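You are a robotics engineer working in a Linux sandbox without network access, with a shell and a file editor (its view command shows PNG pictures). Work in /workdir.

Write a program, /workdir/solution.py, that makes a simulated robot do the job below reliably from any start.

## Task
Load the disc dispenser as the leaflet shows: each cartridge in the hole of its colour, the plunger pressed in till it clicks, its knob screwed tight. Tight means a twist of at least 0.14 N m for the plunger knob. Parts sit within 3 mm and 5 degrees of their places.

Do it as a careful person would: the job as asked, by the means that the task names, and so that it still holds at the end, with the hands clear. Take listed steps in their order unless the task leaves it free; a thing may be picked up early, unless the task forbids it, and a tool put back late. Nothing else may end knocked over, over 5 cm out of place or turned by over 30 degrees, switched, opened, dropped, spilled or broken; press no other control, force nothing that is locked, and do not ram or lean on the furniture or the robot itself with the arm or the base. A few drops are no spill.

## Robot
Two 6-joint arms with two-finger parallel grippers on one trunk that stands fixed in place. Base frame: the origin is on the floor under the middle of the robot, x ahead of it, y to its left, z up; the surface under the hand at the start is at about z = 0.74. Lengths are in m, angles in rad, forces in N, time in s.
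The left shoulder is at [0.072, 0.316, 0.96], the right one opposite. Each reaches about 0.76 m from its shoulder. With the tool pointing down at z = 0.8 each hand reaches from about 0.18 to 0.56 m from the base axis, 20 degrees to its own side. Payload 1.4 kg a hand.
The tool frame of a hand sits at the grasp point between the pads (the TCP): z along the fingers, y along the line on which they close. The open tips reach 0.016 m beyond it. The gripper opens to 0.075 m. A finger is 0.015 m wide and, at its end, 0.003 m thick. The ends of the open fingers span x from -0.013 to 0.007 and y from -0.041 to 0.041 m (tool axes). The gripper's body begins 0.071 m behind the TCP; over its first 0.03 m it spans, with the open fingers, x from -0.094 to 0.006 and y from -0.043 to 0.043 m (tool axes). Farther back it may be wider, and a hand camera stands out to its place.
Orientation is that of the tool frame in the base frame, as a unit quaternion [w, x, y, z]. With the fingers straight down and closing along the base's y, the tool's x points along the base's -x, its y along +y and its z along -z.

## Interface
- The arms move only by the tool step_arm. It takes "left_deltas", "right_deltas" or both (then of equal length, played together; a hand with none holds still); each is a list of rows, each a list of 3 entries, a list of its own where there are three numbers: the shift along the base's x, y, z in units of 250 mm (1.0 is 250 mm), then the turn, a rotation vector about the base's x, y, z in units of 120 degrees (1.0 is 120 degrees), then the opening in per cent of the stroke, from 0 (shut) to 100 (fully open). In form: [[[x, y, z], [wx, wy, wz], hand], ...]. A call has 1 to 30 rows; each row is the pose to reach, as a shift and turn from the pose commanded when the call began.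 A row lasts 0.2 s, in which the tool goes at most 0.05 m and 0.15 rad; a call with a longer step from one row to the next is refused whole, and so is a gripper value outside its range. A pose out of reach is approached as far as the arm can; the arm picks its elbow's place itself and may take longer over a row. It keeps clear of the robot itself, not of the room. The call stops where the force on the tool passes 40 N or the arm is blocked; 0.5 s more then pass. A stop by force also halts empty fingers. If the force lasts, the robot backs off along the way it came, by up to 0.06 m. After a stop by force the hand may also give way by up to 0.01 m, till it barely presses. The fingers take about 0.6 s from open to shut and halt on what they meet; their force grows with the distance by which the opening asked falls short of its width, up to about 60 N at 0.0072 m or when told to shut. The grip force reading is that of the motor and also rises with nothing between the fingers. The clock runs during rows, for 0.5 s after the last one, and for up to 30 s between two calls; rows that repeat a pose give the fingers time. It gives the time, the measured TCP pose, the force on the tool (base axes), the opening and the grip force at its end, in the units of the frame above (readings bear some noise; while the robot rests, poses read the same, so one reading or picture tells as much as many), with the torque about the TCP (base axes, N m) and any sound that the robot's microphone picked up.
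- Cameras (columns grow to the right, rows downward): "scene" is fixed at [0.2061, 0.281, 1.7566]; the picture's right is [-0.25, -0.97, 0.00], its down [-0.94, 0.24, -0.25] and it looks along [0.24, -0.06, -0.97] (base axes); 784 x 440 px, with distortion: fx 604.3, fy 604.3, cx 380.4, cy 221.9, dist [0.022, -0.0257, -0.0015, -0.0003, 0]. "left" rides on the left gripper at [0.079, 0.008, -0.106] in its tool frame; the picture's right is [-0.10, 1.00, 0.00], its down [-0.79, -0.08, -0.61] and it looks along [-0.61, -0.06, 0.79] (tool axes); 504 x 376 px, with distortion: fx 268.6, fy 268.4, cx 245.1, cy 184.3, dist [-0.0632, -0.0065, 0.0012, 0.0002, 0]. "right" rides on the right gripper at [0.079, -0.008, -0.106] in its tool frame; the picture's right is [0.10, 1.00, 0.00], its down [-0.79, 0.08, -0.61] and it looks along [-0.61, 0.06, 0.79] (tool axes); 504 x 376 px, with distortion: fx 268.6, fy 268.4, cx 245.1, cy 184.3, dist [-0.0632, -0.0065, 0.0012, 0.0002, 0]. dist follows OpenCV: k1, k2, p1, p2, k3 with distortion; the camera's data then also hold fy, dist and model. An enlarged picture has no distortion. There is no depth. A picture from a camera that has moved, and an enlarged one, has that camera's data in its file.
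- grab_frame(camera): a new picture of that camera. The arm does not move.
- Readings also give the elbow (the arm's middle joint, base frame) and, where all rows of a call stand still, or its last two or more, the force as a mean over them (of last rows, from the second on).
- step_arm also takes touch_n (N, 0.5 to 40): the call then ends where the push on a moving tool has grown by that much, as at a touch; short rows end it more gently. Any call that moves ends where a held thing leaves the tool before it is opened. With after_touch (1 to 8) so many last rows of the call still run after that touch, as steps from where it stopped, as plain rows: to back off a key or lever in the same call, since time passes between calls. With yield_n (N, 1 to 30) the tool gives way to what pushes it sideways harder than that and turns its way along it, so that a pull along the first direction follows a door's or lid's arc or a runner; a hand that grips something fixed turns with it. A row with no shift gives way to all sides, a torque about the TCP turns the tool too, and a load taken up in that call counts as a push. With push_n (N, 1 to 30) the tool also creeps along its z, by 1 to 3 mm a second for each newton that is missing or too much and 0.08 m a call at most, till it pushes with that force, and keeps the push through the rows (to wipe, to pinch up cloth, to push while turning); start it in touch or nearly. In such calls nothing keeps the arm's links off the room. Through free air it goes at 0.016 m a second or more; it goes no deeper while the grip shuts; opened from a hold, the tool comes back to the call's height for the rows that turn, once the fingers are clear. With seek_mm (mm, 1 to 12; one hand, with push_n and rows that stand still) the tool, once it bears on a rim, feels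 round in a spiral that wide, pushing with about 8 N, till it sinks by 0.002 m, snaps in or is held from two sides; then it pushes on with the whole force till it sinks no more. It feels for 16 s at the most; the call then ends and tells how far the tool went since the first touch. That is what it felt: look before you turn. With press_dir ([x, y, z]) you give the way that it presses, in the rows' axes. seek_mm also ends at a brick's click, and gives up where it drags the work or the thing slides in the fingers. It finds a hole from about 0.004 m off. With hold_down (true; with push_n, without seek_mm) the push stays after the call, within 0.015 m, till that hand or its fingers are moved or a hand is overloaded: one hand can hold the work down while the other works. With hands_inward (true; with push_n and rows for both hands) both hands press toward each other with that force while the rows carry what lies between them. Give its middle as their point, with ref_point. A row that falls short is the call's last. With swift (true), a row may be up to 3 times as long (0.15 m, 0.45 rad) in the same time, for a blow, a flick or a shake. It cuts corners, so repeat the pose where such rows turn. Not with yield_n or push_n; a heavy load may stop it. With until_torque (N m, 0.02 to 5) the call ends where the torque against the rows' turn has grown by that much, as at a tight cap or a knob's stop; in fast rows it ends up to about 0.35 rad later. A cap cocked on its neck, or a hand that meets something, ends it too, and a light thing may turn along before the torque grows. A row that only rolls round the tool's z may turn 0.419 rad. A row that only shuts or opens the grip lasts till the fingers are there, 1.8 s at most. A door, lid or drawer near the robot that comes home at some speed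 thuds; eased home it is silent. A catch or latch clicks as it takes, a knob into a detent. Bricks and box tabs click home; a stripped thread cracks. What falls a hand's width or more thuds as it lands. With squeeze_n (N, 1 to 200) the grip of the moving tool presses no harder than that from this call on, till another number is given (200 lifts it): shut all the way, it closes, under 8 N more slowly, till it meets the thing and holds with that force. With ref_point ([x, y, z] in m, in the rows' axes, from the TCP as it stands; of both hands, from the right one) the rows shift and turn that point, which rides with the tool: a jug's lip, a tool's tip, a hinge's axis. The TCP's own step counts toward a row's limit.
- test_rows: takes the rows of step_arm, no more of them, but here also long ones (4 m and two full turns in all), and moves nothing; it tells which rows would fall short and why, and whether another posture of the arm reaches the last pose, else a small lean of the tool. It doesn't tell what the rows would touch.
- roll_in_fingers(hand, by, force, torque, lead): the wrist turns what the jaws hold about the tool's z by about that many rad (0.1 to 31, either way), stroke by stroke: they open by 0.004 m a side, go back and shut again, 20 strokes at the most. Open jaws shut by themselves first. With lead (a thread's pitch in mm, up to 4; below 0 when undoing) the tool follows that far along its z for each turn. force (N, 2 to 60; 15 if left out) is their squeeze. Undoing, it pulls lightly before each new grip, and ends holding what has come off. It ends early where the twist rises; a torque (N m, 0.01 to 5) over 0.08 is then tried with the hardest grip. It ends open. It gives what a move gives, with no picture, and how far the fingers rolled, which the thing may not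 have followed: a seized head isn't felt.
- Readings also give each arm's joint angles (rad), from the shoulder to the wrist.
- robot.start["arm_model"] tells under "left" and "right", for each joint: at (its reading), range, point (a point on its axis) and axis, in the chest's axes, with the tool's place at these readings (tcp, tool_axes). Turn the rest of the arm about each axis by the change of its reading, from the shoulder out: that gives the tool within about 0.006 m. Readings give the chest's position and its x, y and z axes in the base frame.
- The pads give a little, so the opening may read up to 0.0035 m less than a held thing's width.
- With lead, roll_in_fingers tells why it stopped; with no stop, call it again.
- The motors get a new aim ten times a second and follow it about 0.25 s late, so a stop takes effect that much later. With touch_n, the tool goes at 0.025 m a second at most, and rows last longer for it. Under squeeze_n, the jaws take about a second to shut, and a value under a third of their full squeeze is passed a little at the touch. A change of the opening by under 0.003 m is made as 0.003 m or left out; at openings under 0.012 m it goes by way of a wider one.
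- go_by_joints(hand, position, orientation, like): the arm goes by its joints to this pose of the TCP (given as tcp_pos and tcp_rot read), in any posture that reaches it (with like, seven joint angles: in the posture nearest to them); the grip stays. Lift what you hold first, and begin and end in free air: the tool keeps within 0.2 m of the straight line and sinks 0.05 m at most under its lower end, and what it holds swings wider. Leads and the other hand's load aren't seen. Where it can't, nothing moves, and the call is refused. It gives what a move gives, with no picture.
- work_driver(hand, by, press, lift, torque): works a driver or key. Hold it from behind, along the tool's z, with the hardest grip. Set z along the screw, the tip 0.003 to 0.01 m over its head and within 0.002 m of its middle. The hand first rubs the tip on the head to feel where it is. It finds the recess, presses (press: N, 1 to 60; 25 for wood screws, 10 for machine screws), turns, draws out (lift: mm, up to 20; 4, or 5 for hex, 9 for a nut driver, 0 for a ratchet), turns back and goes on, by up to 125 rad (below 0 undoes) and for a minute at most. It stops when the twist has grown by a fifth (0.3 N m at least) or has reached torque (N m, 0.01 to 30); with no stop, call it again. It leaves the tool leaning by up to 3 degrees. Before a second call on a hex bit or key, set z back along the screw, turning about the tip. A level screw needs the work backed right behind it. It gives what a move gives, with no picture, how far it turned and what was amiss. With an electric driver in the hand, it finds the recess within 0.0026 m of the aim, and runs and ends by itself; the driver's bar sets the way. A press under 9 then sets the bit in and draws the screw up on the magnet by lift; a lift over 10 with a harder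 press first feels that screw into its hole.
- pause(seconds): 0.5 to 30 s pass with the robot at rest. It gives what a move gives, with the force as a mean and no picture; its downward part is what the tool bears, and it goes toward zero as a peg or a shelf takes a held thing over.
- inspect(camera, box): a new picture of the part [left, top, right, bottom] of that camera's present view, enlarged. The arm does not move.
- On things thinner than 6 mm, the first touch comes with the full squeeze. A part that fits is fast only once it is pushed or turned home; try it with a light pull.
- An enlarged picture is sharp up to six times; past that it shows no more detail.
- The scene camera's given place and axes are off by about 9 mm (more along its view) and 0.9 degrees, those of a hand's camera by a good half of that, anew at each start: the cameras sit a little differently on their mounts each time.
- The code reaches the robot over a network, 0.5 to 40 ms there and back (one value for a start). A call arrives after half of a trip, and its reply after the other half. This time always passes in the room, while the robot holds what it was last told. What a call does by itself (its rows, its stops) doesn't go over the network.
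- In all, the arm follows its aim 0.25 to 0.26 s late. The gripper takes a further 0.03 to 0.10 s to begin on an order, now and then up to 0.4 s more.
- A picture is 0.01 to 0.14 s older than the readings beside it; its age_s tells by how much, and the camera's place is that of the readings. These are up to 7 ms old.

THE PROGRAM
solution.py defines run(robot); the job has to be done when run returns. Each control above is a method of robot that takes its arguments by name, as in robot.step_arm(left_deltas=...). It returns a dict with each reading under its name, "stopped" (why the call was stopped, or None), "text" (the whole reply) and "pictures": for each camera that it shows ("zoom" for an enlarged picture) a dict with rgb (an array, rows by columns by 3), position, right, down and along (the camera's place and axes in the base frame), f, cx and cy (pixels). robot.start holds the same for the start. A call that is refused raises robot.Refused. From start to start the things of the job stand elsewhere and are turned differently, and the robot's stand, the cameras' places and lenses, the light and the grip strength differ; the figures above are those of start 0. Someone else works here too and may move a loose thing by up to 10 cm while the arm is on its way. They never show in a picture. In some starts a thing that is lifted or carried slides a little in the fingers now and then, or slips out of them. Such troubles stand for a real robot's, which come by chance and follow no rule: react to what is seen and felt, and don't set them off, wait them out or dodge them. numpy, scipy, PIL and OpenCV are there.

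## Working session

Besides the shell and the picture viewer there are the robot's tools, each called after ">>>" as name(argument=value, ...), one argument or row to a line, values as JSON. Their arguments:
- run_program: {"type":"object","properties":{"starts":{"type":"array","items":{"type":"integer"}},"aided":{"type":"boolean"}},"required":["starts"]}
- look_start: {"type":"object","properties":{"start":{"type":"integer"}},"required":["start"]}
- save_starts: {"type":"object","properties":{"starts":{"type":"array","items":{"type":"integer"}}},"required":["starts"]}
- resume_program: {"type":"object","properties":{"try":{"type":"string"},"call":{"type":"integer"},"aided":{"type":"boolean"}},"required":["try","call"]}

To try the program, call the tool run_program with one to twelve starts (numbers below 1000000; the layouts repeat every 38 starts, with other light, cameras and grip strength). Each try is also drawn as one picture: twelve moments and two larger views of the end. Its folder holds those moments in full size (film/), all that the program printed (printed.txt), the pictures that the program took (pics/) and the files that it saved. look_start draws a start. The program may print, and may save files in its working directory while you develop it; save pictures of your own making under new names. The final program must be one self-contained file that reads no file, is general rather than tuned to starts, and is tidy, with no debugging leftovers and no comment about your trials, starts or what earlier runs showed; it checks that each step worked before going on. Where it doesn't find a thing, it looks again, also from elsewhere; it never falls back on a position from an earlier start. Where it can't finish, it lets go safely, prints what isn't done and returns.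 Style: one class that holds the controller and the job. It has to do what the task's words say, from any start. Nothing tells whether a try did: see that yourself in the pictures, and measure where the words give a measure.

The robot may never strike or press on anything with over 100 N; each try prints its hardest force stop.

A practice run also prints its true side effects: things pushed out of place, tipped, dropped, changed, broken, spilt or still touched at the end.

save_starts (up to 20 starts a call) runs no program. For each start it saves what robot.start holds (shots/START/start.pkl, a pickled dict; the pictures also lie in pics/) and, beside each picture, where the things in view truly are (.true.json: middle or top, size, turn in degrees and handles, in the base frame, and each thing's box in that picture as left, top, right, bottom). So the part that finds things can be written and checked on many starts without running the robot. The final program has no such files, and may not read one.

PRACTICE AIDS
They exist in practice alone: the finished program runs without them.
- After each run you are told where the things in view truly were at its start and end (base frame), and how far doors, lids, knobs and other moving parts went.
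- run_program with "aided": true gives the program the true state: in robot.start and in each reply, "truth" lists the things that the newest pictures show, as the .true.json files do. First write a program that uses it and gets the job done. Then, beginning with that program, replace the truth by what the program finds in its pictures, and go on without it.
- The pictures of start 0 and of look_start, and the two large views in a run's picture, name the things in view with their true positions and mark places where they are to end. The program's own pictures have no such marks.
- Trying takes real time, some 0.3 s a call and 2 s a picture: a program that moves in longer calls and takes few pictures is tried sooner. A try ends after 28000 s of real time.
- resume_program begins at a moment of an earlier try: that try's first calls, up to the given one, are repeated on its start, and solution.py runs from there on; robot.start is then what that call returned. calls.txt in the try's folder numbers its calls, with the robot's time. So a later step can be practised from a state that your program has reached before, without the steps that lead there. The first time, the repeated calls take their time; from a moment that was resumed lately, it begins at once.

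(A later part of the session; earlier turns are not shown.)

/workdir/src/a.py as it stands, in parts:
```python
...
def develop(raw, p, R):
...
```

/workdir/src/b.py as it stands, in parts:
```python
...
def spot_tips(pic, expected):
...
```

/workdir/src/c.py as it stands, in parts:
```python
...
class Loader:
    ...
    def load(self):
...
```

```bash
cd /workdir; grep -v REPLY runs/020_start0/say.txt | head -40; echo; for s in 1 2 4 12 18 29 33; do echo == $s; grep " cal " runs/020_start$s/say.txt; done; echo; grep -h " cal " runs/01[0-9]*/say.txt | head -40
```

```text
  29 cal left 5 [-0.1 -1.3  0.2  3.9  1.5  0.5] [ 0.4 -0.  -0.4] [ 0.11 -0.43  0.02] res 8.6 2.31 elbow [1.57, 1.23, 2.4, 1.25, 1.68]
  51 cal right 5 [ 0.   0.  -0.3 -2.5 -5.3 -1.4] [ 0.3 -0.2 -0.2] [-0.17 -0.32  0.1 ] res 2.3 1.04 elbow [1.02, 1.03, 1.99, 1.0, 0.99]
  56     wide #22
  60     wide #33
  66     wide #62
  77     wide #99
  77 green plan 0.0 left 20
  87   gripped [ 0.4 -0.9  0.6] 0.0103
  92   lifted top [-4.5 -2.2 -4.5] lean [ 0.5 -0.4] #117
 100   over top [ 4.  -4.6 -9.8] lean [-0.1 -0.1] #124
 104     trim 0 [ 2.1 -2.6 -7.6] [ 4.5 -4.  -0.1] top [-2.6 -5.1 -6.7] lean [ 6.3 -4.3] #130
 106     trim 1 [-1.8  2.  -7.2] [ 0.4  0.8 -0. ] top [-2.8 -5.1 -6.4] lean [ 5.6 -3.5] #133
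 108   dived [0.2 0.3 8. ] top [-2.7 -5.1 -6.3] lean [ 6.6 -4.1] #136
 110   sunk 22.8 top [-2.8 -5.1 -6.1] lean [-0.5  0.5] #139
 113   sunk 4.4 top [-2.7 -5.  -6.2] lean [-0.4  0.3] #142
 115   sunk 4.5 top [-2.7 -5.  -6.2] lean [-0.3  0.3] #145
 117   sunk 4.5 top [-2.7 -5.  -6.2] lean [-0.3  0.3] #148
 117   MISHAP the green part sticks in its hole call 151
 124   over top [-2.7 -5.1 -6.3] lean [0.1 0. ] #153
 128     trim 0 [ 0.6  0.7 -7.4] [ 3.  -0.7  0.3] top [-2.9 -5.1 -6.1] lean [ 0.5 -0.2] #159
 130     trim 1 [-1.   1.6 -7.4] [1.2 0.3 0.1] top [-2.9 -5.1 -6. ] lean [ 0. -0.] #162
 132     trim 2 [-2.9  0.1 -7.4] [-0.7 -1.2  0. ] top [-3.  -5.1 -5.9] lean [-0.5 -0.2] #165
 134     trim 3 [-2.2  1.4 -7.4] [-0.   0.1 -0. ] top [-3.  -5.1 -5.9] lean [-0.2  0.1] #168
 136   dived [-0.1  0.4  8.4] top [-2.9 -5.1 -5.9] lean [ 0.6 -0.3] #171
 138   sunk 25.6 top [-2.6 -5.  -6. ] lean [-0.3  0.3] #174
 141   sunk 4.4 top [-2.5 -5.  -6.2] lean [-0.2  0.1] #177
 143   sunk 4.5 top [-2.3 -5.  -6.4] lean [-0.1  0.2] #180
 145   sunk 4.6 top [-2.3 -5.  -6.5] lean [-0.1  0.2] #183
 145   MISHAP the green part sticks in its hole call 187
 152   over top [-2.5 -5.  -6.3] lean [-0.2 -0. ] #188
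 157     trim 0 [ 0.4 -0.1 -6.9] [ 2.6 -1.4  0.3] top [-2.8 -5.1 -6. ] lean [ 0.3 -0.1] #194
 158     trim 1 [-2.1  1.5 -7. ] [-0.   0.2 -0. ] top [-2.8 -5.  -5.9] lean [-0.3  0.3] #197
 160   dived [-0.1  0.5  7.6] top [-2.7 -5.  -5.9] lean [ 0.4 -0. ] #200
 163   sunk 26.0 top [-2.4 -5.  -6.1] lean [-0.1  0.3] #203
 166   sunk 4.3 top [-2.4 -5.  -6.2] lean [-0.3  0.1] #206
 168   sunk 4.3 top [-2.4 -5.  -6.2] lean [-0.3  0.2] #209
 170   sunk 4.4 top [-2.3 -5.  -6.3] lean [-0.3  0.2] #212
 170   MISHAP the green part sticks in its hole call 217
 177   over top [-2.4 -5.  -6.3] lean [0.  0.1] #217
 181     trim 0 [ 0.7 -0.1 -7. ] [ 2.9 -1.5  0.4] top [-2.7 -5.  -6. ] lean [0.1 0.1] #223

== 1
  25 cal right 5 [-0.  -0.  -0.2 -2.7  0.7 -0.8] [ 0.1 -0.  -0.1] [ 0.12 -0.33  0.03] res 1.2 0.42 elbow [1.03, 1.03, 1.91, 0.96, 1.0]
  48 cal left 5 [-0.   0.1  0.2 -0.4 -1.  -1.4] [ 0.1  0.  -0.1] [-0.26 -0.32 -0.01] res 1.7 0.65 elbow [1.1, 1.03, 1.64, 1.11, 1.0]
== 2
  29 cal right 5 [ 0.  -0.3  0.6  0.2 -1.9 -3.5] [ 0.3 -0.1 -0.2] [0.09 0.07 0.06] res 2.5 0.96 elbow [1.07, 0.99, 2.11, 0.96, 1.0]
  54 cal left 5 [-0.  -0.1 -0.  -1.8  1.4  1.4] [ 0.1  0.  -0.2] [ 0.21  0.16 -0.03] res 3.1 0.98 elbow [1.14, 1.04, 2.21, 0.97, 1.29]
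== 4
  27 cal right 5 [ 0.  -0.5  0.2  1.1  0.3  3.1] [ 0.2 -0.1 -0.3] [-0.08  0.2   0.03] res 4.6 1.35 elbow [1.24, 1.0, 2.2, 1.0, 1.17]
  52 cal left 5 [-0.   0.5  0.7  5.9  1.   0.1] [0.1 0.  0.2] [ 0.23 -0.26 -0.01] res 2.3 0.68 elbow [1.04, 1.07, 2.09, 0.97, 1.04]
== 12
  28 cal right 5 [-0.   0.3  0.4  2.4  0.3  2.5] [0.1 0.  0.1] [-0.01 -0.16 -0.04] res 1.3 0.68 elbow [1.0, 1.04, 1.98, 0.97, 1.03]
  52 cal left 5 [-0.   0.   0.1  0.9  1.4  3.5] [ 0.1 -0.  -0.1] [-0.14  1.14 -0.01] res 1.0 0.34 elbow [0.99, 1.07, 1.94, 1.07, 1.03]
== 18
  27 cal left 5 [ 0.   0.2  0.4  2.4 -0.8 -1.1] [ 0.1 -0.1 -0. ] [0.19 0.55 0.06] res 1.4 0.61 elbow [0.98, 1.05, 2.0, 1.0, 0.97]
  49 cal right 5 [ 0.   0.1  0.2 -1.4 -0.3  2.2] [ 0.1 -0.1 -0.1] [ 0.13 -0.2   0.02] res 1.9 0.62 elbow [0.99, 1.05, 1.59, 1.2, 1.1]
== 29
  41 cal right 8 [-0.   0.1  0.1  0.8  0.2 -0.3] [ 0.3 -0.1 -0.3] [-0.13  0.11  0.03] res 1.4 0.67 elbow [1.06, 1.11, 1.76, 1.05, 1.1, 1.08, 1.27, 1.17]
  64 cal left 5 [ 0.   0.2  0.3  3.1  0.6 -1. ] [ 0.2  0.  -0.1] [-0.02  0.06 -0.01] res 1.3 0.42 elbow [0.99, 1.0, 1.61, 1.09, 1.0]
== 33
  29 cal right 5 [-0.   0.2  0.3  1.4 -2.2  1.3] [0.2 0.  0. ] [ 0.4   0.43 -0.01] res 1.6 0.67 elbow [1.3, 1.0, 2.2, 1.08, 1.21]
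  56 cal left 5 [-0.  -0.4  0.7 -0.7  0.1 -2.6] [ 0.1  0.  -0.2] [ 0.43 -0.26 -0.  ] res 2.1 0.87 elbow [1.26, 0.99, 2.26, 0.99, 1.4]

  26 cal left 5 [-0.  -0.3  0.7  2.3  1.5  0.4] [ 0.1 -0.1 -0.2] [ 0.1  -0.46  0.02] res 2.2 0.75
  54 cal right 7 [ 0.   0.5 -0.4 -2.7 -5.3 -1.8] [ 0.2  0.1 -0.1] [-0.06 -0.4   0.02] res 2.2 0.7
  23 cal right 5 [-0.2 -0.2  0.  -2.9  1.  -0.5] [ 0.1 -0.1  0. ] [ 0.38 -0.35  0.1 ] res 4.0 1.41
  43 cal left 5 [-0.2 -0.8  1.2 -0.6 -0.8 -1.3] [ 0.1 -0.  -0.2] [-0.13 -0.16  0.06] res 3.8 1.45
  26 cal right 5 [-0.  -0.1  0.8  0.  -2.  -3.3] [ 0.  0. -0.] [ 0.06 -0.    0.09] res 2.6 0.91
  50 cal left 5 [ 0.   0.2 -0.1 -2.1  1.4  1.4] [ 0.1  0.1 -0.1] [ 0.16  0.21 -0.11] res 1.7 0.66
  23 cal right 5 [-0.  -0.2  0.7  0.3  0.4  2.9] [-0.1 -0.1 -0.1] [ 0.12  0.14 -0.06] res 2.1 0.82
  48 cal left 5 [ 0.1  4.4 -6.   8.7  0.9 -0.1] [-0.1 -0.   0.4] [ 0.35 -0.32  0.01] res 6.3 1.86
```

```bash
cd /workdir; for s in 1 2 ; do echo == $s; grep -v REPLY runs/020_start$s/say.txt | sed -n '/strokes/,$p' | cut -c1-170; done
```

```text
== 1
 590 strokes right 1.6 45.0
 604   gripped [-0.3  0.9  2.3] 0.0386
 607   stroke 0 0 height 5.5 False dragged -0.1 [0.19, 0.07, -0.16] call 623
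 620   gripped [-2.2 -2.1 -6.4] 0.0388
 629   stroke 1 0 height 5.4 True dragged -0.1 [-0.04, 0.02, 0.07] call 639
 644   gripped [-2.   0.1  3.5] 0.0388
 653   stroke 2 0 height 5.2 True dragged 0.1 [-0.07, 0.11, 0.04] call 655
 669   gripped [ 2.4 -5.   1.1] 0.0388
 679   stroke 3 0 height 4.9 True dragged -0.0 [-0.12, 0.02, 0.05] call 671
 693   gripped [-0.6  1.5 -0.9] 0.0388
 702   stroke 4 0 height 4.6 True dragged 0.2 [-0.11, 0.14, 0.0] call 685
 718   gripped [ 4.5  2.4 12. ] 0.0388
 726   stroke 5 0 height 4.3 True dragged 0.0 [-0.26, 0.22, 0.07] call 701
 741   gripped [-2.2 -0.8 -4. ] 0.0386
 748   stroke 6 0 height 4.0 True dragged 4.4 [0.43, -0.24, 0.01] call 717
 763   gripped [-3.2 -0.9 -4.9] 0.0388
 771   stroke 7 0 height 3.6 True dragged 2.0 [0.44, -0.28, -0.02] call 733
 783   gripped [ 0.  -1.2 -1.1] 0.0388
 791   stroke 8 0 height 3.2 True dragged 3.0 [0.45, -0.27, -0.02] call 745
 807   gripped [ 1.3 -0.   2.4] 0.0388
 810   stroke 9 0 height 3.0 False dragged -0.2 [0.17, 0.15, -0.1] call 761
 822   gripped [-7.  -2.2 -9.2] 0.0384
 831   stroke 10 0 height 3.0 True dragged -0.2 [0.05, 0.18, 0.02] call 777
 847   gripped [-2.4 -1.6 -5.7] 0.0384
 855   stroke 11 0 height 2.6 True dragged 0.0 [0.12, -0.14, 0.01] call 793
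 870   gripped [-9.9 -9.9 -7.2] 0.0376
 878   stroke 12 0 height 2.3 True dragged -0.2 [-0.01, 0.04, 0.04] call 809
 892   gripped [-1.1 -0.1 -2. ] 0.0384
 899   stroke 13 0 height 2.0 True dragged 0.2 [-0.03, -0.23, 0.02] call 823
 910   gripped [-1.2 -0.5 -1.8] 0.0382
 915   stroke 14 0 height 1.7 True dragged 0.2 [-0.03, -0.09, 0.05] call 835
 917   stroke 14 1 height 1.7 False dragged -0.3 [-0.07, 0.25, -0.14] call 837
 928   gripped [ 0.4  0.  -1.8] 0.0386
 932   stroke 15 0 height 1.6 True dragged 0.0 [0.04, -0.13, 0.04] call 851
 936   stroke 15 1 height 1.6 True dragged 0.0 [-0.06, -0.05, -0.06] call 853
 940   stroke 15 2 height 1.6 True dragged 0.1 [-0.14, -0.2, 0.04] call 855
 943   stroke 15 3 height 1.6 True dragged 0.0 [-0.15, 0.02, 0.03] call 857
 946   stroke 15 4 height 1.6 True dragged -0.2 [-0.06, 0.31, 0.06] call 859
 961   gripped [ 2.1 -0.3 13. ] 0.0384
 966   stroke 16 0 height 1.3 True dragged 0.1 [0.1, -0.05, 0.06] call 875
 970   stroke 16 1 height 1.3 True dragged 0.1 [-0.01, -0.11, 0.05] call 877
 973   stroke 16 2 height 1.3 True dragged 0.0 [-0.13, -0.06, 0.08] call 879
 976   stroke 16 3 height 1.3 True dragged -0.0 [-0.19, 0.01, 0.06] call 881
 978   stroke 16 4 height 1.3 True dragged -0.0 [-0.32, 0.15, 0.08] call 883
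 993   gripped [6.5 1.5 3.4] 0.0388
 997   stroke 17 0 height -0.6 True dragged 0.2 [0.23, -0.07, 0.02] call 899
1000   stroke 17 1 height -0.6 True dragged 0.0 [0.07, -0.1, 0.01] call 901
1003   stroke 17 2 height -0.6 True dragged 0.1 [-0.09, -0.1, 0.0] call 903
1007   stroke 17 3 height -0.6 True dragged 0.1 [-0.17, -0.09, 0.05] call 905
1009   stroke 17 4 height -0.6 True dragged -0.0 [-0.36, 0.17, 0.09] call 907
1023   gripped [ 0.4  0.7 -0.7] 0.0388
1027   stroke 18 0 height 0.6 True dragged 0.2 [0.0, 0.0, 0.04] call 921
1031   stroke 18 1 height 0.6 True dragged -0.1 [0.0, -0.12, 0.1] call 923
1034   stroke 18 2 height 0.6 True dragged 0.3 [-0.02, -0.12, 0.42] call 925
1036   stroke 18 3 height 0.6 True dragged 15.1 [-0.08, 0.0, 0.5] call 927
1042   final 0.0007368980594455711
1047 end real 1181 cpu 44 {'left': (array([-1.,  1., -7.,  1., -0.,  2.]), array([ 4., 23., 16., 19., 12.,  8.])), 'right': (array([ -2., -11.,   2., -24.,   1., -29.]), 
== 2
 496 strokes left 2.4 25.0
 517   gripped [-0.1 -1.5 -0.3] 0.0388
 527   stroke 0 0 height 6.0 True dragged -0.3 [0.13, 0.2, 0.08] call 528
 542   gripped [-1.   1.5  0.1] 0.0384
 553   stroke 1 0 height 5.2 True dragged 0.1 [0.08, 0.01, 0.07] call 543
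 567   gripped [-0.2  1.  -2.2] 0.0384
 570   stroke 2 0 height 4.6 False dragged -0.3 [0.16, 0.03, -0.11] call 557
 583   gripped [ 1.3 -0.9  3.1] 0.0392
 593   stroke 3 0 height 4.6 True dragged -0.3 [0.07, 0.2, 0.06] call 574
 610   gripped [ 1.6 -0.9  4.3] 0.0392
 612   stroke 4 0 height 4.2 False dragged -0.1 [0.09, 0.1, -0.08] call 590
 623   gripped [-1.2  0.3  1.1] 0.0388
 626   stroke 5 0 height 4.2 False dragged -0.3 [0.14, 0.11, -0.12] call 604
 636   gripped [ 0.9 -0.6  1.7] 0.0386
 638   stroke 6 0 height 4.3 False dragged -0.5 [0.22, -0.03, -0.12] call 618
 648   gripped [0.2 0.4 0.7] 0.0384
 651   stroke 7 0 height 4.1 False dragged -0.3 [0.17, 0.02, -0.1] call 632
 664   gripped [-0.7  0.3 -2.1] 0.0386
 667   stroke 8 0 height 4.3 False dragged -0.3 [0.15, 0.19, -0.12] call 648
 679   gripped [-2.1  1.6 -3.1] 0.0388
 690   stroke 9 0 height 4.1 True dragged -0.2 [0.11, 0.54, 0.02] call 665
 704   gripped [0.6 1.1 1.4] 0.0388
 715   stroke 10 0 height 3.3 True dragged 0.0 [0.12, 0.55, 0.07] call 678
 732   gripped [-0.   0.9 -0.8] 0.0388
 734   stroke 11 0 height 3.1 False dragged -0.3 [0.21, -0.06, -0.11] call 694
 747   gripped [ 5.1 -1.9 -2.9] 0.0386
 750   stroke 12 0 height 3.2 False dragged -0.2 [0.15, 0.05, -0.16] call 710
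 758   gripped [ 0.9  0.2 -0. ] 0.0388
 761   stroke 13 0 height 3.2 False dragged -0.2 [0.17, -0.05, -0.08] call 722
 771   gripped [ 1.  -0.4  2. ] 0.0392
 781   stroke 14 0 height 3.2 True dragged 0.0 [-0.04, 0.05, 0.03] call 737
 798   gripped [ 0.1 -0.1  0.4] 0.0392
 802   stroke 15 0 height 2.6 False dragged -0.0 [0.17, 0.03, -0.13] call 753
 812   gripped [-0.9  0.2  0.3] 0.0384
 815   stroke 16 0 height 2.7 False dragged -0.4 [0.09, 0.24, -0.08] call 767
 824   gripped [ 1.3 -1.8 -0.2] 0.0388
 836   stroke 17 0 height 2.6 True dragged -0.1 [0.11, 0.56, 0.04] call 780
 850   gripped [ 0.9  2.  -1. ] 0.0388
 853   stroke 18 0 height 1.8 False dragged 0.0 [0.12, 0.22, -0.14] call 792
 862   gripped [-0.1  1.5  0.8] 0.0386
 873   stroke 19 0 height 2.2 True dragged 0.2 [0.14, 0.52, 0.01] call 807
 887   gripped [ 1.   0.8 -0.9] 0.0384
 892   stroke 20 0 height 1.5 True dragged -0.0 [0.0, -0.04, 0.06] call 819
 895   stroke 20 1 height 1.5 True dragged -0.0 [0.04, 0.07, 0.07] call 821
 898   stroke 20 2 height 1.5 True dragged 0.0 [-0.13, 0.13, 0.05] call 823
 902   stroke 20 3 height 1.5 True dragged 0.0 [-0.11, 0.11, 0.05] call 825
 904   stroke 20 4 height 1.5 True dragged 0.0 [0.04, 0.26, 0.04] call 827
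 907   stroke 20 5 height 1.5 True dragged 0.2 [-0.03, 0.14, 0.07] call 829
 910   stroke 20 6 height 1.5 True dragged 0.1 [0.14, 0.34, 0.07] call 831
 923   gripped [ 1.4  0.6 -0.7] 0.0384
 926   stroke 21 0 height 1.1 False dragged -0.1 [0.14, 0.17, -0.09] call 843
 934   gripped [0.7 0.3 0.2] 0.0388
 937   stroke 22 0 height 1.2 False dragged -0.1 [0.13, 0.19, -0.09] call 855
 948   gripped [ 1.4 -0.1  0.8] 0.0392
 951   stroke 23 0 height 1.1 False dragged -0.2 [0.2, 0.05, -0.09] call 869
 959   gripped [ 0.5 -0.9  1.2] 0.039
 962   stroke 24 0 height 1.1 False dragged -0.5 [0.22, 0.02, -0.09] call 881
 970   gripped [ 1.  -0.8 -0.4] 0.0386
 974   stroke 25 0 height 0.7 False dragged -0.3 [0.19, 0.01, -0.11] call 893
 982   gripped [-0.7  1.  -0.1] 0.0384
 987   stroke 26 0 height 1.0 True dragged -0.3 [0.05, 0.02, 0.06] call 905
 990   stroke 26 1 height 1.0 True dragged -0.0 [0.07, 0.01, 0.02] call 907
 993   stroke 26 2 height 1.0 True dragged 0.0 [0.03, -0.01, 0.05] call 909
 996   stroke 26 3 height 1.0 True dragged -0.0 [-0.1, 0.0, 0.14] call 911
 999   stroke 26 4 height 1.0 True dragged 0.1 [-0.09, 0.12, 0.27] call 913
1001   stroke 26 5 height 1.0 True dragged 6.2 [-0.16, 0.0, 0.58] call 915
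1006   final 0.000473779552153757
1012 end real 1109 cpu 44 {'left': (array([  1., -18.,  20., -27.,  -2., -26.]), array([ 9., 24., 11., 10.,  9., 23.])), 'right': (array([ 0.,  1., -2., -1., -1., -1.]), 
```

```bash
cd /workdir; ls runs/020_start0 runs/020_start0/pics | head -50; head -30 runs/020_start0/calls.txt | cut -c1-200
```

```text
runs/020_start0:
calls.txt
film
film.png
log.pkl
pics
printed.txt
say.txt
solution.py
texts.txt

runs/020_start0/pics:
000_left.json
000_left.png
000_right.json
000_right.png
000_scene.json
000_scene.png
004_zoom.json
004_zoom.png
006_zoom.json
006_zoom.png
009_zoom.json
009_zoom.png
010_zoom.json
010_zoom.png
012_zoom.json
012_zoom.png
013_zoom.json
013_zoom.png
016_zoom.json
016_zoom.png
017_zoom.json
017_zoom.png
019_zoom.json
019_zoom.png
020_zoom.json
020_zoom.png
023_zoom.json
023_zoom.png
024_zoom.json
024_zoom.png
028_zoom.json
028_zoom.png
029_zoom.json
029_zoom.png
031_zoom.json
031_zoom.png
032_zoom.json
032_zoom.png
1 2.4 s step_arm
2 7.1 s step_arm
3 7.1 s inspect
4 11.2 s step_arm
5 11.2 s inspect
6 15.0 s step_arm
7 15.0 s inspect
8 15.2 s inspect
9 18.5 s step_arm
10 18.5 s inspect
11 18.7 s inspect
12 22.0 s step_arm
13 22.1 s inspect
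14 22.2 s inspect
15 25.8 s step_arm
16 25.8 s inspect
17 25.9 s inspect
18 29.2 s step_arm
19 29.3 s inspect
20 29.4 s inspect
21 34.1 s step_arm
22 39.2 s step_arm
23 39.2 s inspect
24 39.4 s inspect
25 42.3 s step_arm
26 42.3 s inspect
27 42.5 s inspect
28 45.3 s step_arm
29 45.3 s inspect
30 45.5 s inspect
```

```bash
cd /workdir; awk '/^## 55[3-9] /,/^## 561 /' runs/020_start2/texts.txt | cut -c1-260 | grep -v "^right_\|^chest" | head -80
```

```text
## 553 step_arm {'left_deltas': 3, 'squeeze_n': 35}
clock: 567.3
left_tcp_pos: [0.4552, 0.0163, 0.907]
left_tcp_rot: [0.187, -0.259, 0.945, 0.072]
left_wrist_force: [-4.2, 2.1, 0.2]
left_mean force: [-1.56, 0.99, 0.51]
left_moment: [-0.03, -0.02, 0.04]
left_width: 0.0384
left_finger_force: 32.0
left_joint angles: [0.675, 0.883, 0.0, 0.836, 1.312, 1.96, 1.189]
left_elbow: [0.235, 0.16, 1.127]
left joints allow a turn about the tool's z of: [0.873, -0.873]
## 555 step_arm {'left_deltas': 5}
clock: 569.0
left_tcp_pos: [0.4541, 0.016, 0.9061]
left_tcp_rot: [0.186, -0.258, 0.945, 0.073]
left_wrist_force: [-0.1, -0.5, 6.2]
left_mean force: [0.02, -0.1, 5.62]
left_moment: [0.02, -0.06, 0.02]
left_width: 0.0384
left_finger_force: 32.4
left_joint angles: [0.675, 0.883, 0.0, 0.838, 1.312, 1.958, 1.189]
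left_elbow: [0.235, 0.16, 1.127]
left joints allow a turn about the tool's z of: [0.873, -0.873]
## 556 step_arm {'left_deltas': 17, 'until_torque': 0.2}
clock: 570.5
left_tcp_pos: [0.4543, 0.0165, 0.9063]
left_tcp_rot: [0.196, -0.166, 0.966, 0.044]
left_wrist_force: [-5.7, 7.1, 0.9]
left_moment: [0.16, 0.03, -0.11]
left_width: 0.0384
left_finger_force: 32.2
left_joint angles: [0.67, 0.791, 0.0, 1.005, 1.14, 1.922, 0.976]
left_elbow: [0.223, 0.1709, 1.1462]
left joints allow a turn about the tool's z of: [3.142, -1.047]
stopped in row 5 (left hand): the torque grew by the amount asked; the commanded pose is now the measured one
## 558 step_arm {'left_deltas': 5}
clock: 572.1
left_tcp_pos: [0.4541, 0.0168, 0.9065]
left_tcp_rot: [0.196, -0.176, 0.964, 0.046]
left_wrist_force: [-7.4, 6.1, -0.2]
left_mean force: [-6.98, 6.46, -0.16]
left_moment: [0.12, 0.03, -0.05]
left_width: 0.0384
left_finger_force: 31.8
left_joint angles: [0.67, 0.792, 0.0, 1.004, 1.147, 1.925, 0.997]
left_elbow: [0.2232, 0.1709, 1.1449]
left joints allow a turn about the tool's z of: [3.142, -1.047]
## 559 step_arm {'left_deltas': 3}
clock: 573.4
left_tcp_pos: [0.4536, 0.0174, 0.9105]
left_tcp_rot: [0.195, -0.176, 0.964, 0.046]
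left_wrist_force: [-5.8, 5.5, -2.0]
left_mean force: [-7.01, 6.28, -2.36]
left_moment: [-0.04, -0.04, -0.03]
left_width: 0.0514
left_finger_force: 0.1
left_joint angles: [0.67, 0.792, 0.0, 0.986, 1.166, 1.925, 0.997]
left_elbow: [0.2232, 0.1709, 1.1449]
left joints allow a turn about the tool's z of: [3.142, -1.047]
## 560 step_arm {'left_deltas': 10}
clock: 575.9
left_tcp_pos: [0.4529, 0.017, 0.9104]
left_tcp_rot: [0.187, -0.274, 0.94, 0.073]
left_wrist_force: [0.3, -1.7, 1.1]
left_moment: [-0.01, 0.06, -0.07]
left_width: 0.0514
left_finger_force: 0.1
left_joint angles: [0.677, 0.878, 0.0, 0.833, 1.333, 1.963, 1.225]
left_elbow: [0.2341, 0.16, 1.129]
left joints allow a turn about the tool's z of: [0.698, -0.698]
## 563 step_arm {'left_deltas': 6}
clock: 577.8
left_tcp_pos: [0.4526, 0.0152, 0.9018]
left_tcp_rot: [0.181, -0.275, 0.941, 0.076]
left_wrist_force: [-8.1, 6.4, -2.0]
left_moment: [-0.06, -0.09, 0.06]
left_width: 0.0514
left_finger_force: 0.0
left_joint angles: [0.677, 0.897, 0.0, 0.831, 1.326, 1.958, 1.229]
```

```bash
cd /workdir; cat runs/020_start0/pics/010_zoom.json; python3 - <<'E'
import cv2,glob,numpy as np
fs=sorted(glob.glob('runs/020_start0/pics/0*_zoom.png'))[:12]
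print(fs)
ims=[]
for f in fs:
    im=cv2.imread(f); im=cv2.resize(im,(378,282)); im=(255*(im/255.)**.7).astype(np.uint8); cv2.putText(im,f[-12:],(5,15),0,.5,(0,0,255),1); ims.append(im)
cv2.imwrite('v/a.png',np.vstack([np.hstack(ims[i:i+4]) for i in range(0,12,4)]))
E
```

```text
{"position": [0.2765, 0.0335, 0.996], "right": [-0.3239, 0.9449, 0.0478], "down": [0.4008, 0.0913, 0.9116], "along": [0.857, 0.3144, -0.4082], "f": 596.4, "cx": 253.3, "cy": 259.2, "age_s": 0.052}['runs/020_start0/pics/004_zoom.png', 'runs/020_start0/pics/006_zoom.png', 'runs/020_start0/pics/009_zoom.png', 'runs/020_start0/pics/010_zoom.png', 'runs/020_start0/pics/012_zoom.png', 'runs/020_start0/pics/013_zoom.png', 'runs/020_start0/pics/016_zoom.png', 'runs/020_start0/pics/017_zoom.png', 'runs/020_start0/pics/019_zoom.png', 'runs/020_start0/pics/020_zoom.png', 'runs/020_start0/pics/023_zoom.png', 'runs/020_start0/pics/024_zoom.png']
```

View /workdir/v/a.png

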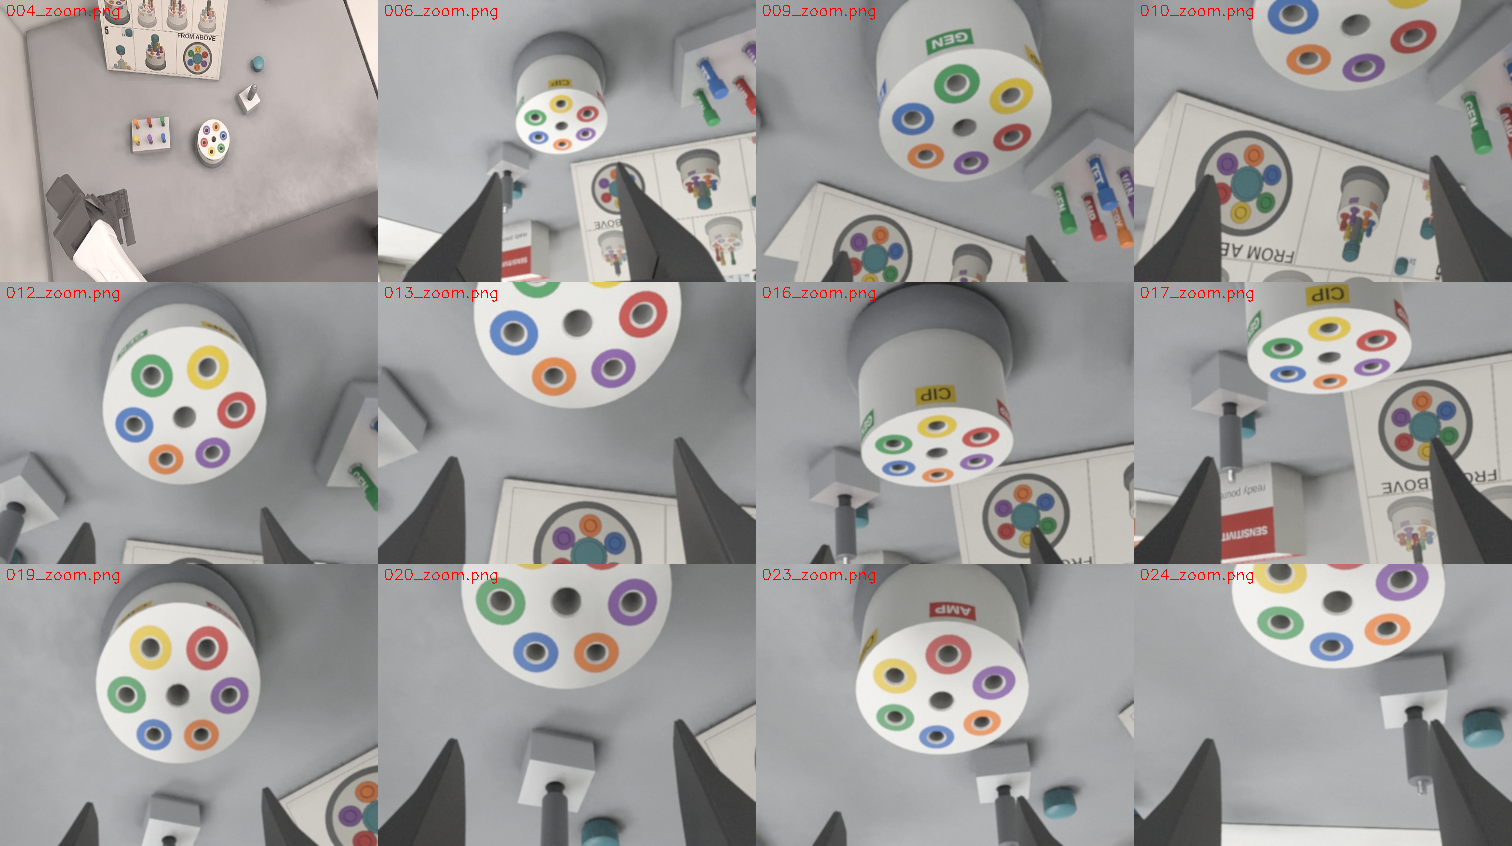

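```bash
cd /workdir; cat > dev/t8.py <<'E'
import sys,glob,json,cv2,numpy as np
exec(open('src/a.py').read()); exec(open('src/b.py').read())
np.set_printoptions(precision=1,suppress=True,linewidth=170)
from collections import defaultdict
ims=[]
for run in sorted(glob.glob('runs/020_start*')):
    G=defaultdict(list)
    for f in sorted(glob.glob(run+'/pics/0*_zoom.png'))[:40]:
        j=json.load(open(f[:-3]+'json')); G[(j['f'],j['cx'],j['cy'])].append(f)
    for k,fs in G.items():
        if len(fs)<3 or not 540<k[0]<660: continue
        print(run,k,len(fs))
        pics=[develop({'rgb':cv2.imread(f)[...,::-1],'f':k[0],'cx':k[1],'cy':k[2]},np.zeros(3),np.eye(3)) for f in fs]
        H,W=pics[0]['label'].shape
        exp=np.array([[0.2*W,0.58*H],[0.8*W,0.58*H]])
        for p in pics:
            s=spot_tips(p,exp); print('    ',None if s is None else s.ravel())
        for q in (50,75,100):
            st=np.percentile([p['image'] for p in pics],q,axis=0)
            s=spot_tips({'image':st},exp); print('  q',q,None if s is None else s.ravel())
            if q==75: ims.append(cv2.resize(st[...,::-1].clip(0,255).astype(np.uint8),(378,282)))
while len(ims)%4: ims.append(ims[0]*0)
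cv2.imwrite('v/a.png',np.vstack([np.hstack(ims[i:i+4]) for i in range(0,len(ims),4)]))
E
python3 dev/t8.py
```

```text
runs/020_start0 (596.4, 253.3, 259.2) 5
     [149.4 173.5 394.4 206.5]
     [ 99.2 232.5 401.7 206.5]
     None
     [ 98.9 231.5 470.3 197.5]
     [ 99.  231.5 375.4 187.5]
  q 50 [ 99.  231.5 401.6 206.5]
  q 75 [ 99.  231.5 401.3 206.5]
  q 100 [ 99.3 231.5 401.7 207.5]
runs/020_start0 (599.5, 259.2, 255.0) 5
     None
     [ 86.1 178.5 421.7 206.5]
     [109.2 153.5 421.7 206.5]
     None
     [ 86.  178.5 421.7 207.5]
  q 50 [ 89.8 178.5 421.8 207.5]
  q 75 [ 86.3 178.5 421.8 207.5]
  q 100 [ 86.7 178.5 421.8 207.5]
runs/020_start1 (601.8, 260.4, 257.6) 5
     [ 84.1 184.5 406.4 214.5]
     None
     [ 84.1 184.5 405.9 214.5]
     None
     [ 84.4 184.5 384.1 152.5]
  q 50 [ 83.9 184.5 405.9 214.5]
  q 75 [ 84.1 184.5 405.9 214.5]
  q 100 [ 84.1 184.5 405.9 214.5]
runs/020_start1 (599.3, 249.9, 259.6) 5
     None
     [ 73.1 203.5 428.5 155.5]
     [ 73.1 203.5 408.6 172.5]
     None
     [ 73.2 203.5 408.8 172.5]
  q 50 [ 73.1 203.5 408.8 172.5]
  q 75 [ 73.1 203.5 408.7 172.5]
  q 100 [ 73.3 202.5 408.6 172.5]
runs/020_start12 (604.8, 252.2, 256.7) 5
     [ 79.8 192.5 404.5 214.5]
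     [ 79.9 192.5 437.  216.5]
     [ 79.4 192.5 415.7 219.5]
     [ 99.6 187.5 415.9 219.5]
     [ 75.7 170.5 416.  219.5]
  q 50 [ 79.7 192.5 415.9 219.5]
  q 75 [ 79.9 191.5 415.9 219.5]
  q 100 [ 79.6 192.5 415.9 219.5]
runs/020_start12 (602.2, 248.7, 258.7) 5
     [ 98.9 227.5 428.6 197.5]
     [ 98.9 228.5 428.8 198.5]
     [120.5 149.5 407.8 190.5]
     [ 98.9 227.5 428.6 198.5]
     [ 98.9 227.5 428.9 197.5]
  q 50 [ 98.9 228.5 428.6 197.5]
  q 75 [ 98.9 228.5 428.7 198.5]
  q 100 [ 98.9 228.5 429.2 197.5]
runs/020_start18 (602.2, 253.3, 258.7) 5
     [ 49.9 169.5 423.3 211.5]
     [ 93.1 238.5 432.  194.5]
     [ 92.9 237.5 423.3 211.5]
     [135.2 165.5 459.4 192.5]
     [ 93.3 237.5 423.4 211.5]
  q 50 [ 93.  237.5 423.3 211.5]
  q 75 [ 93.3 237.5 423.4 211.5]
  q 100 [ 93.3 237.5 423.3 211.5]
runs/020_start18 (602.4, 251.0, 251.8) 5
     [101.8 178.5 433.1 206.5]
     None
     [117.5 163.5 433.1 206.5]
     [101.8 178.5 433.1 206.5]
     [169.  157.5 433.1 206.5]
  q 50 [101.5 178.5 433.  206.5]
  q 75 [101.5 178.5 433.2 206.5]
  q 100 [101.5 178.5 433.1 206.5]
runs/020_start2 (601.8, 248.6, 262.0) 5
     [111.6 189.5 417.4 217.5]
     [ 30.9 180.5 417.2 216.5]
     [ 88.  177.5 417.4 217.5]
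     [109.5 189.5 372.  216.5]
     [109.8 189.5 371.  152.5]
  q 50 [109.7 189.5 417.4 217.5]
  q 75 [109.6 189.5 417.4 217.5]
  q 100 [109.7 189.5 416.8 217.5]
runs/020_start2 (599.1, 252.2, 259.5) 5
     [ 77.7 163.5 414.9 186.5]
     [ 92.5 213.5 467.4 174.5]
     [ 92.4 213.5 414.2 186.5]
     [ 91.8 214.5 414.3 186.5]
     [ 92.5 213.5 414.3 186.5]
  q 50 [ 92.5 213.5 414.3 186.5]
  q 75 [ 92.5 213.5 414.5 186.5]
  q 100 [ 91.6 213.5 414.5 186.5]
runs/020_start29 (602.4, 258.0, 253.0) 8
     None
     [ 80.9 178.5 414.1 204.5]
     None
     [ 81.7 179.5 414.  205.5]
     [ 33.3 162.5 440.7 172.5]
     None
     None
     [ 32.7 151.5 437.2 157.5]
  q 50 [ 57.5 162.5 414.3 204.5]
  q 75 [ 75.4 178.5 414.4 204.5]
  q 100 [ 80.9 178.5 414.1 204.5]
runs/020_start29 (601.8, 251.0, 258.6) 5
     [ 63.4 221.5 377.7 173.5]
     None
     None
     [ 63.3 221.5 380.3 196.5]
     [ 63.8 222.5 380.4 196.5]
  q 50 [ 63.3 221.5 372.6 187.5]
  q 75 [ 63.3 221.5 380.4 195.5]
  q 100 [ 63.3 221.5 380.2 196.5]
runs/020_start33 (596.4, 255.6, 264.9) 5
     [ 70.9 173.5 406.1 203.5]
     [ 70.8 173.5 406.  204.5]
     [ 63.4 173.5 406.2 203.5]
     [ 70.8 173.5 406.2 204.5]
     [ 91.3 171.5 406.3 204.5]
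  q 50 [ 70.7 173.5 406.1 204.5]
  q 75 [ 70.8 173.5 406.1 204.5]
  q 100 [ 70.7 173.5 406.1 204.5]
runs/020_start33 (596.4, 253.3, 259.2) 5
     [ 94.8 173.5 436.3 152.5]
     [109.7 179.5 436.4 152.5]
     None
     [109.8 179.5 436.4 152.5]
     [109.6 179.5 436.4 152.5]
  q 50 [109.5 179.5 436.4 152.5]
  q 75 [109.6 179.5 436.3 152.5]
  q 100 [109.5 179.5 436.4 152.5]
runs/020_start4 (599.1, 256.8, 264.0) 5
     None
     [ 91.7 197.5 403.3 222.5]
     [ 39.8 179.5 403.3 222.5]
     [ 91.4 197.5 384.5 205.5]
     [ 58.8 197.5 403.1 223.5]
  q 50 [ 91.4 197.5 403.4 223.5]
  q 75 [ 91.2 197.5 403.1 223.5]
  q 100 [ 90.9 197.5 403.2 222.5]
runs/020_start4 (601.8, 251.0, 258.6) 5
     None
     [ 80.5 169.5 411.4 176.5]
     [ 74.3 203.5 469.5 160.5]
     [ 74.3 203.5 411.2 176.5]
     [ 74.3 203.5 411.4 176.5]
  q 50 [ 74.3 203.5 411.4 176.5]
  q 75 [ 74.3 203.5 411.4 176.5]
  q 100 [ 74.3 203.5 411.2 176.5]
```

```bash
cd /workdir; for s in 1 2 4 12 18 29 33; do echo == $s; grep -n "MISHAP\|FAILED\|placed\|plan" runs/020_start$s/say.txt | cut -c1-100 | tr '\n' ';' | sed 's/  */ /g'; echo; done
```

```text
== 1
7: 71 green plan 2.0 right 55;20: 124 placed -0.2;21: 124 yellow plan 1.5 right 50;31: 169 placed -0.3;32: 169 red plan 1.6 left 45;57: 250 MISHAP the red part sticks in its hole call 259;64: 274 placed -0.4;65: 274 purple plan 2.9 right 50;76: 327 placed -0.3;77: 327 orange plan 2.9 right 60;86: 375 placed -0.3;87: 375 blue plan 2.0 right 45;98: 421 placed -0.4;99: 421 plunger plan 0.9 right 45;100: 426 MISHAP the plunger part is not where it was call 427;102: 430 plunger plan 0.9 right 45;125: 500 MISHAP the plunger part did not go in call 522;137: 539 placed -1.5;138: 539 knob plan 2.0 right 40;139: 551 MISHAP the knob part is not where it was call 568;141: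 557 knob plan 1.3 right 40;148: 590 placed 5.7;
== 2
7: 77 green plan 0.6 left 30;17: 122 placed -0.4;18: 122 yellow plan 0.0 left 25;27: 162 placed -0.2;28: 162 red plan 0.0 left 25;37: 203 placed -0.7;38: 203 purple plan 0.1 left 25;49: 245 placed -0.5;50: 245 orange plan 0.3 left 30;60: 288 placed -0.5;61: 288 blue plan 1.0 left 35;88: 372 MISHAP the blue part sticks in its hole call 391;95: 398 placed -0.2;96: 398 plunger plan 0.6 right 30;108: 453 placed -1.5;109: 453 knob plan 1.0 right 25;118: 496 placed 5.1;
== 4
5: 63 green plan 0.1 left 30;17: 106 placed -0.3;18: 106 yellow plan 0.0 left 25;27: 147 placed -0.4;28: 147 red plan 0.1 left 25;37: 184 placed -0.8;38: 184 purple plan 0.0 left 25;48: 224 placed -0.5;49: 224 orange plan 0.1 left 25;62: 272 placed -0.5;63: 272 blue plan 0.1 left 30;73: 312 placed -0.4;74: 312 plunger plan 1.0 right 40;99: 411 MISHAP the plunger part did not go in call 434;118: 465 MISHAP the plunger part did not go in call 507;129: 502 placed -1.5;130: 502 knob plan 0.5 right 25;137: 536 placed 5.6;
== 12
5: 61 green plan 1.0 left 45;14: 98 placed -0.4;15: 98 yellow plan 0.6 left 40;23: 138 placed -0.3;24: 138 red plan 0.3 left 35;34: 180 placed -0.4;35: 180 purple plan 0.1 left 30;44: 220 placed 0.4;45: 220 orange plan 0.3 left 35;54: 259 placed -0.3;55: 259 blue plan 1.2 left 40;64: 300 placed -0.2;65: 300 plunger plan 0.9 right 35;84: 374 placed -1.5;85: 374 knob plan 5.7 left 45;108: 463 MISHAP the knob part did not go in call 463;127: 518 placed 5.5;155: 744 FAILED the knob is not on the stud;
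== 18
7: 73 green plan 0.2 left 30;16: 111 placed -0.4;17: 111 yellow plan 0.0 left 25;29: 155 placed -0.6;30: 155 red plan 0.2 left 30;48: 218 placed -0.6;49: 218 purple plan 1.0 left 35;67: 278 placed -0.3;68: 278 orange plan 0.4 left 35;77: 320 placed -0.5;78: 320 blue plan 0.1 left 30;88: 362 placed -0.5;89: 362 plunger plan 1.5 left 50;116: 452 placed -0.1;117: 452 knob plan 1000.6 left 30;118: 452 MISHAP the knob part is out of reach call 513;120: 465 knob plan 10.0 right 50;147: 552 placed 6.0;293:1609 FAILED the knob is not on the stud;
== 29
7: 86 green plan 1.2 left 40;15: 128 placed -0.3;16: 128 yellow plan 0.7 left 40;25: 168 placed -1.0;26: 168 red plan 1.6 left 45;37: 212 placed -0.3;38: 212 purple plan 4.3 left 65;46: 256 placed -0.3;47: 256 orange plan 1.7 left 50;56: 298 placed -0.2;57: 298 blue plan 2.4 left 45;70: 343 MISHAP the blue part sticks in its hole call 321;79: 371 placed -0.3;80: 371 plunger plan 1.4 left 50;81: 376 MISHAP the plunger part is not where it was call 358;83: 386 plunger plan 0.9 right 45;84: 389 MISHAP the plunger part is not where it was call 365;86: 392 plunger plan 0.9 right 45;87: 395 MISHAP the plunger part is not where it was call 372;89: 399 plunger plan 0.9 right 45;90: 401 MISHAP the plunger part is not where it was call 378;92: 405 plunger plan 0.9 right 45;93: 408 MISHAP the plunger part is not where it was call 384;95: 411 plunger plan 0.9 right 45;122: 496 MISHAP the plunger part did not go in call 494;145: 567 placed -1.4;146: 567 knob plan 1.3 right 40;171: 654 placed 5.6;189: 798 FAILED the knob is not on the stud;
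== 33
6: 75 green plan 0.6 left 30;17: 122 placed -0.5;18: 122 yellow plan 0.1 left 30;27: 162 placed -0.4;28: 162 red plan 0.0 left 25;37: 200 placed -1.0;38: 200 purple plan 0.0 left 25;49: 242 placed -0.7;50: 242 orange plan 0.0 left 25;59: 280 placed -0.7;60: 280 blue plan 0.0 left 25;68: 315 placed -0.3;69: 315 plunger plan 0.5 right 25;80: 371 placed -1.6;81: 371 knob plan 0.6 right 30;88: 410 placed 5.6;
```

```bash
cd /workdir; grep -v REPLY runs/020_start29/say.txt | sed -n '/plunger plan/,/strokes/p' | cut -c1-150; cat runs/020_start29/printed.txt | head
```

```text
 371 plunger plan 1.4 left 50
 376   MISHAP the plunger part is not where it was call 358
 386     wide #238
 386 plunger plan 0.9 right 45
 389   MISHAP the plunger part is not where it was call 365
 392     wide #242
 392 plunger plan 0.9 right 45
 395   MISHAP the plunger part is not where it was call 372
 399     wide #247
 399 plunger plan 0.9 right 45
 401   MISHAP the plunger part is not where it was call 378
 405     wide #251
 405 plunger plan 0.9 right 45
 408   MISHAP the plunger part is not where it was call 384
 411     wide #255
 411 plunger plan 0.9 right 45
 425   gripped [0.9 0.6 2.8] 0.0185
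 430   lifted top [ -1.4  -0.2 -21.8] lean [-1.4 -0.8] #267
 436   over top [ -1.3  -0.  -21.8] lean [-0.2 -0.1] #270
 440     trim 0 [2.  2.1 1.5] [1.9 2.1 1. ] top [ -1.   -0.4 -21.8] lean [0.6 0.1] #276
 443     trim 1 [ 1.6  0.5 -3.5] [2.5 1.  1. ] top [ -1.1  -0.4 -21.8] lean [0.7 0.3] #279
 444     trim 2 [-0.7 -0.8 -4.8] [ 0.2 -0.2  0. ] top [ -1.3  -0.5 -21.6] lean [0.6 0.1] #282
 446   dived [-0.4 -0.7  3.8] top [ -1.5  -0.5 -21.3] lean [1.2 0.4] #285
 448   dived [-0.1 -0.6  3.9] top [ -1.6  -0.5 -21.3] lean [1.2 0.4] #288
 450   dived [-1.7 -1.5  1.7] top [ -1.6  -0.5 -21.2] lean [1.2 0.3] #291
 456     trim 0 [ 1.9  1.5 -0.7] [2.3 1.7 1.1] top [ -1.4  -0.4 -21.3] lean [0.2 0.1] #297
 458     trim 1 [ 0.2  0.3 -6.8] [1.7 1.1 0.8] top [ -1.4  -0.5 -21.4] lean [ 0. -0.] #300
 460     trim 2 [-0.7 -0.2 -7.5] [0.8 0.6 0.4] top [ -1.3  -0.5 -21.4] lean [-0.3 -0.3] #303
 462     trim 3 [-1.3 -0.6 -7.7] [0.2 0.2 0.1] top [ -1.3  -0.5 -21.4] lean [-0.4 -0.4] #306
 464   dived [0.9 0.5 2. ] top [ -1.3  -0.5 -21.4] lean [ 0.5 -0. ] #309
 465   dived [1.2 0.5 2. ] top [ -1.4  -0.6 -21.4] lean [0.7 0.1] #312
 467   dived [1.4 0.6 2. ] top [ -1.4  -0.6 -21.4] lean [0.8 0.1] #315
 473     trim 0 [-0.7 -0.  -5.6] [0.5 0.6 0.3] top [ -1.3  -0.5 -21.4] lean [-0.2 -0.1] #321
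 475   dived [1.1 0.8 1.7] top [ -1.4  -0.5 -21.4] lean [0.7 0.2] #324
 477   dived [1.1 0.7 2. ] top [ -1.3  -0.5 -21.4] lean [0.7 0.1] #327
 479   dived [1.3 0.7 2. ] top [ -1.5  -0.6 -21.3] lean [1.  0.1] #330
 485     trim 0 [-1.   0.6 -6. ] [0.2 1.3 0.3] top [ -1.2  -0.5 -21.3] lean [-0.6 -0.3] #336
 487     trim 1 [-2.2 -1.  -6.8] [-1.  -0.4 -0.4] top [ -1.2  -0.6 -21.4] lean [-0.7 -0.6] #339
 488     trim 2 [-1.8 -0.9 -6.5] [-0.6 -0.2 -0.3] top [ -1.1  -0.6 -21.4] lean [-0.7 -0.7] #342
 490   dived [-0.4 -0.3  3.7] top [ -1.3  -0.6 -21.4] lean [ 0.3 -0.1] #345
 492   dived [-0.2 -0.2  3.8] top [ -1.3  -0.6 -21.3] lean [ 0.5 -0.1] #348
 494   dived [ 0.1 -0.1  3.8] top [ -1.5  -0.7 -21.2] lean [ 0.7 -0. ] #351
 496   MISHAP the plunger part did not go in call 494
 505   over top [ -1.2  -0.5 -21.4] lean [-0.2 -0.4] #354
 510     trim 0 [ 0.3  1.8 -4.9] [1.5 2.4 0.9] top [ -1.   -0.7 -21.5] lean [ 0.1 -0. ] #360
 512     trim 1 [-1.9 -0.1 -5.7] [-0.9  0.5 -0.2] top [ -0.9  -0.6 -21.6] lean [-0.5 -0.5] #363
 513   dived [-0.   0.4  2.9] top [ -1.   -0.7 -21.5] lean [0.6 0. ] #366
 515   dived [-0.4  0.1  3.4] top [ -1.1  -0.7 -21.4] lean [ 0.6 -0. ] #369
 517   dived [0.  0.1 3.5] top [ -1.2  -0.8 -21.4] lean [0.8 0. ] #372
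 523     trim 0 [ 0.   1.  -9.6] [2.  2.1 1.1] top [ -0.9  -0.6 -21.5] lean [-0.4 -0.1] #378
 525     trim 1 [ -1.1  -1.4 -10.4] [ 0.8 -0.3  0.3] top [ -0.9  -0.7 -21.5] lean [-0.7 -0.5] #381
 527   dived [ 1.9 -0.   2. ] top [ -0.9  -0.7 -21.6] lean [0.7 0.2] #384
 528   dived [2.1 0.1 1.9] top [ -1.   -0.7 -21.6] lean [1.  0.3] #387
 530   dived [2.2 0.2 1.9] top [ -1.1  -0.7 -21.5] lean [1.2 0.5] #390
 536     trim 0 [ 0.8  1.  -4.8] [1.9 1.6 1. ] top [ -1.1  -0.7 -21.4] lean [0.2 0.1] #396
 538     trim 1 [ 0.2 -0.3 -5.4] [1.4 0.4 0.6] top [ -1.1  -0.7 -21.4] lean [ 0.2 -0.1] #399
 540     trim 2 [-1.4 -1.2 -6. ] [-0.3 -0.6 -0.2] top [ -1.2  -0.7 -21.3] lean [-0.3 -0.3] #402
 542   dived [-0.2 -0.7  6.5] top [ -1.3  -0.8 -21.2] lean [0.8 0.2] #405
 545   sunk 25.0 top [ -1.4  -0.8 -21. ] lean [-0.  -0.2] #408
 547   sunk 11.8 top [ -2.3  -0.8 -19.8] lean [-1.6 -0.9] #411
 559   pressed 24 snap
 567   placed -1.4
 567 knob plan 1.3 right 40
 588   gripped [ 4.3 -0.5  5.5] 0.0386
 592   lifted top [-17.9   0.5  -3.8] lean [-0.9  0.2] #424
 598   over top [-17.9   0.5  -3.7] lean [ 0.  -0.2] #427
 602     trim 0 [ 2.7 -1.2 -5.4] [ 3.3 -0.8  1.3] top [-18.    0.5  -3.7] lean [0.1 0.3] #433
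 603     trim 1 [-0.5  0.1 -6.3] [0.1 0.4 0.2] top [-17.8   0.5  -3.9] lean [-0.6  0.7] #436
 605   dived [-0.6 -0.  -0. ] top [-17.8   0.5  -3.9] lean [-0.3  0.9] #439
 607   dived [-0.8 -0.2 -0. ] top [-17.8   0.5  -4. ] lean [-0.5  0.7] #442
 609   dived [-0.9 -0.3  0.1] top [-17.9   0.5  -3.8] lean [-0.3  0.8] #445
 615     trim 0 [ 2.5  1.3 -4.6] [3.1 1.7 1.9] top [-17.9   0.5  -3.9] lean [0.5 0.2] #451
 616     trim 1 [ 0.2  0.2 -5.9] [0.8 0.5 0.5] top [-17.9   0.5  -3.8] lean [-0.  -0.2] #454
 618   dived [0.3 0.1 0. ] top [-17.9   0.5  -3.9] lean [0.5 0. ] #457
 620   dived [ 0.2  0.1 -0. ] top [-17.8   0.5  -3.9] lean [ 0.5 -0. ] #460
 622   dived [-0.6 -0.4 -0. ] top [-17.8   0.5  -3.9] lean [ 0.3 -0.2] #463
 628     trim 0 [ 1.5  1.  -4.4] [2.1 1.3 1.3] top [-17.8   0.5  -4. ] lean [0.3 0.2] #469
 630     trim 1 [ 0.7  0.4 -5. ] [1.2 0.7 0.8] top [-17.8   0.5  -4. ] lean [0.2 0.1] #472
 631     trim 2 [-0.5 -0.3 -5.9] [ 0.1 -0.   0. ] top [-17.8   0.5  -4. ] lean [-0.2 -0.1] #475
 633   dived [-0.2 -0.3 -0.1] top [-17.8   0.5  -4.1] lean [0.5 0.3] #478
 635   dived [-0.7 -0.6  0.1] top [-17.9   0.5  -3.9] lean [0.  0.1] #481
 636   dived [-0.8 -0.7  0.1] top [-17.9   0.5  -3.8] lean [0. 0.] #484
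 642     trim 0 [ 0.6 -0.2 -7.3] [1.3 0.2 0.7] top [-17.8   0.5  -4. ] lean [-0.2 -0.2] #490
 644     trim 1 [-0.8 -0.2 -8.1] [-0.1  0.2  0. ] top [-17.8   0.5  -4. ] lean [-0.6 -0. ] #493
 646   dived [-0.6 -0.1  0. ] top [-17.8   0.5  -4.1] lean [-0.1  0.3] #496
 648   dived [-0.8 -0.2  0. ] top [-17.8   0.5  -4.1] lean [-0.1  0.4] #499
 649   dived [-2.4 -1.2  3.2] top [-17.8   0.5  -4.1] lean [-0.3  0.3] #502
 654   placed 5.6
 654 strokes right 1.4 45.0
Not done:  - the knob is not on the stud
```

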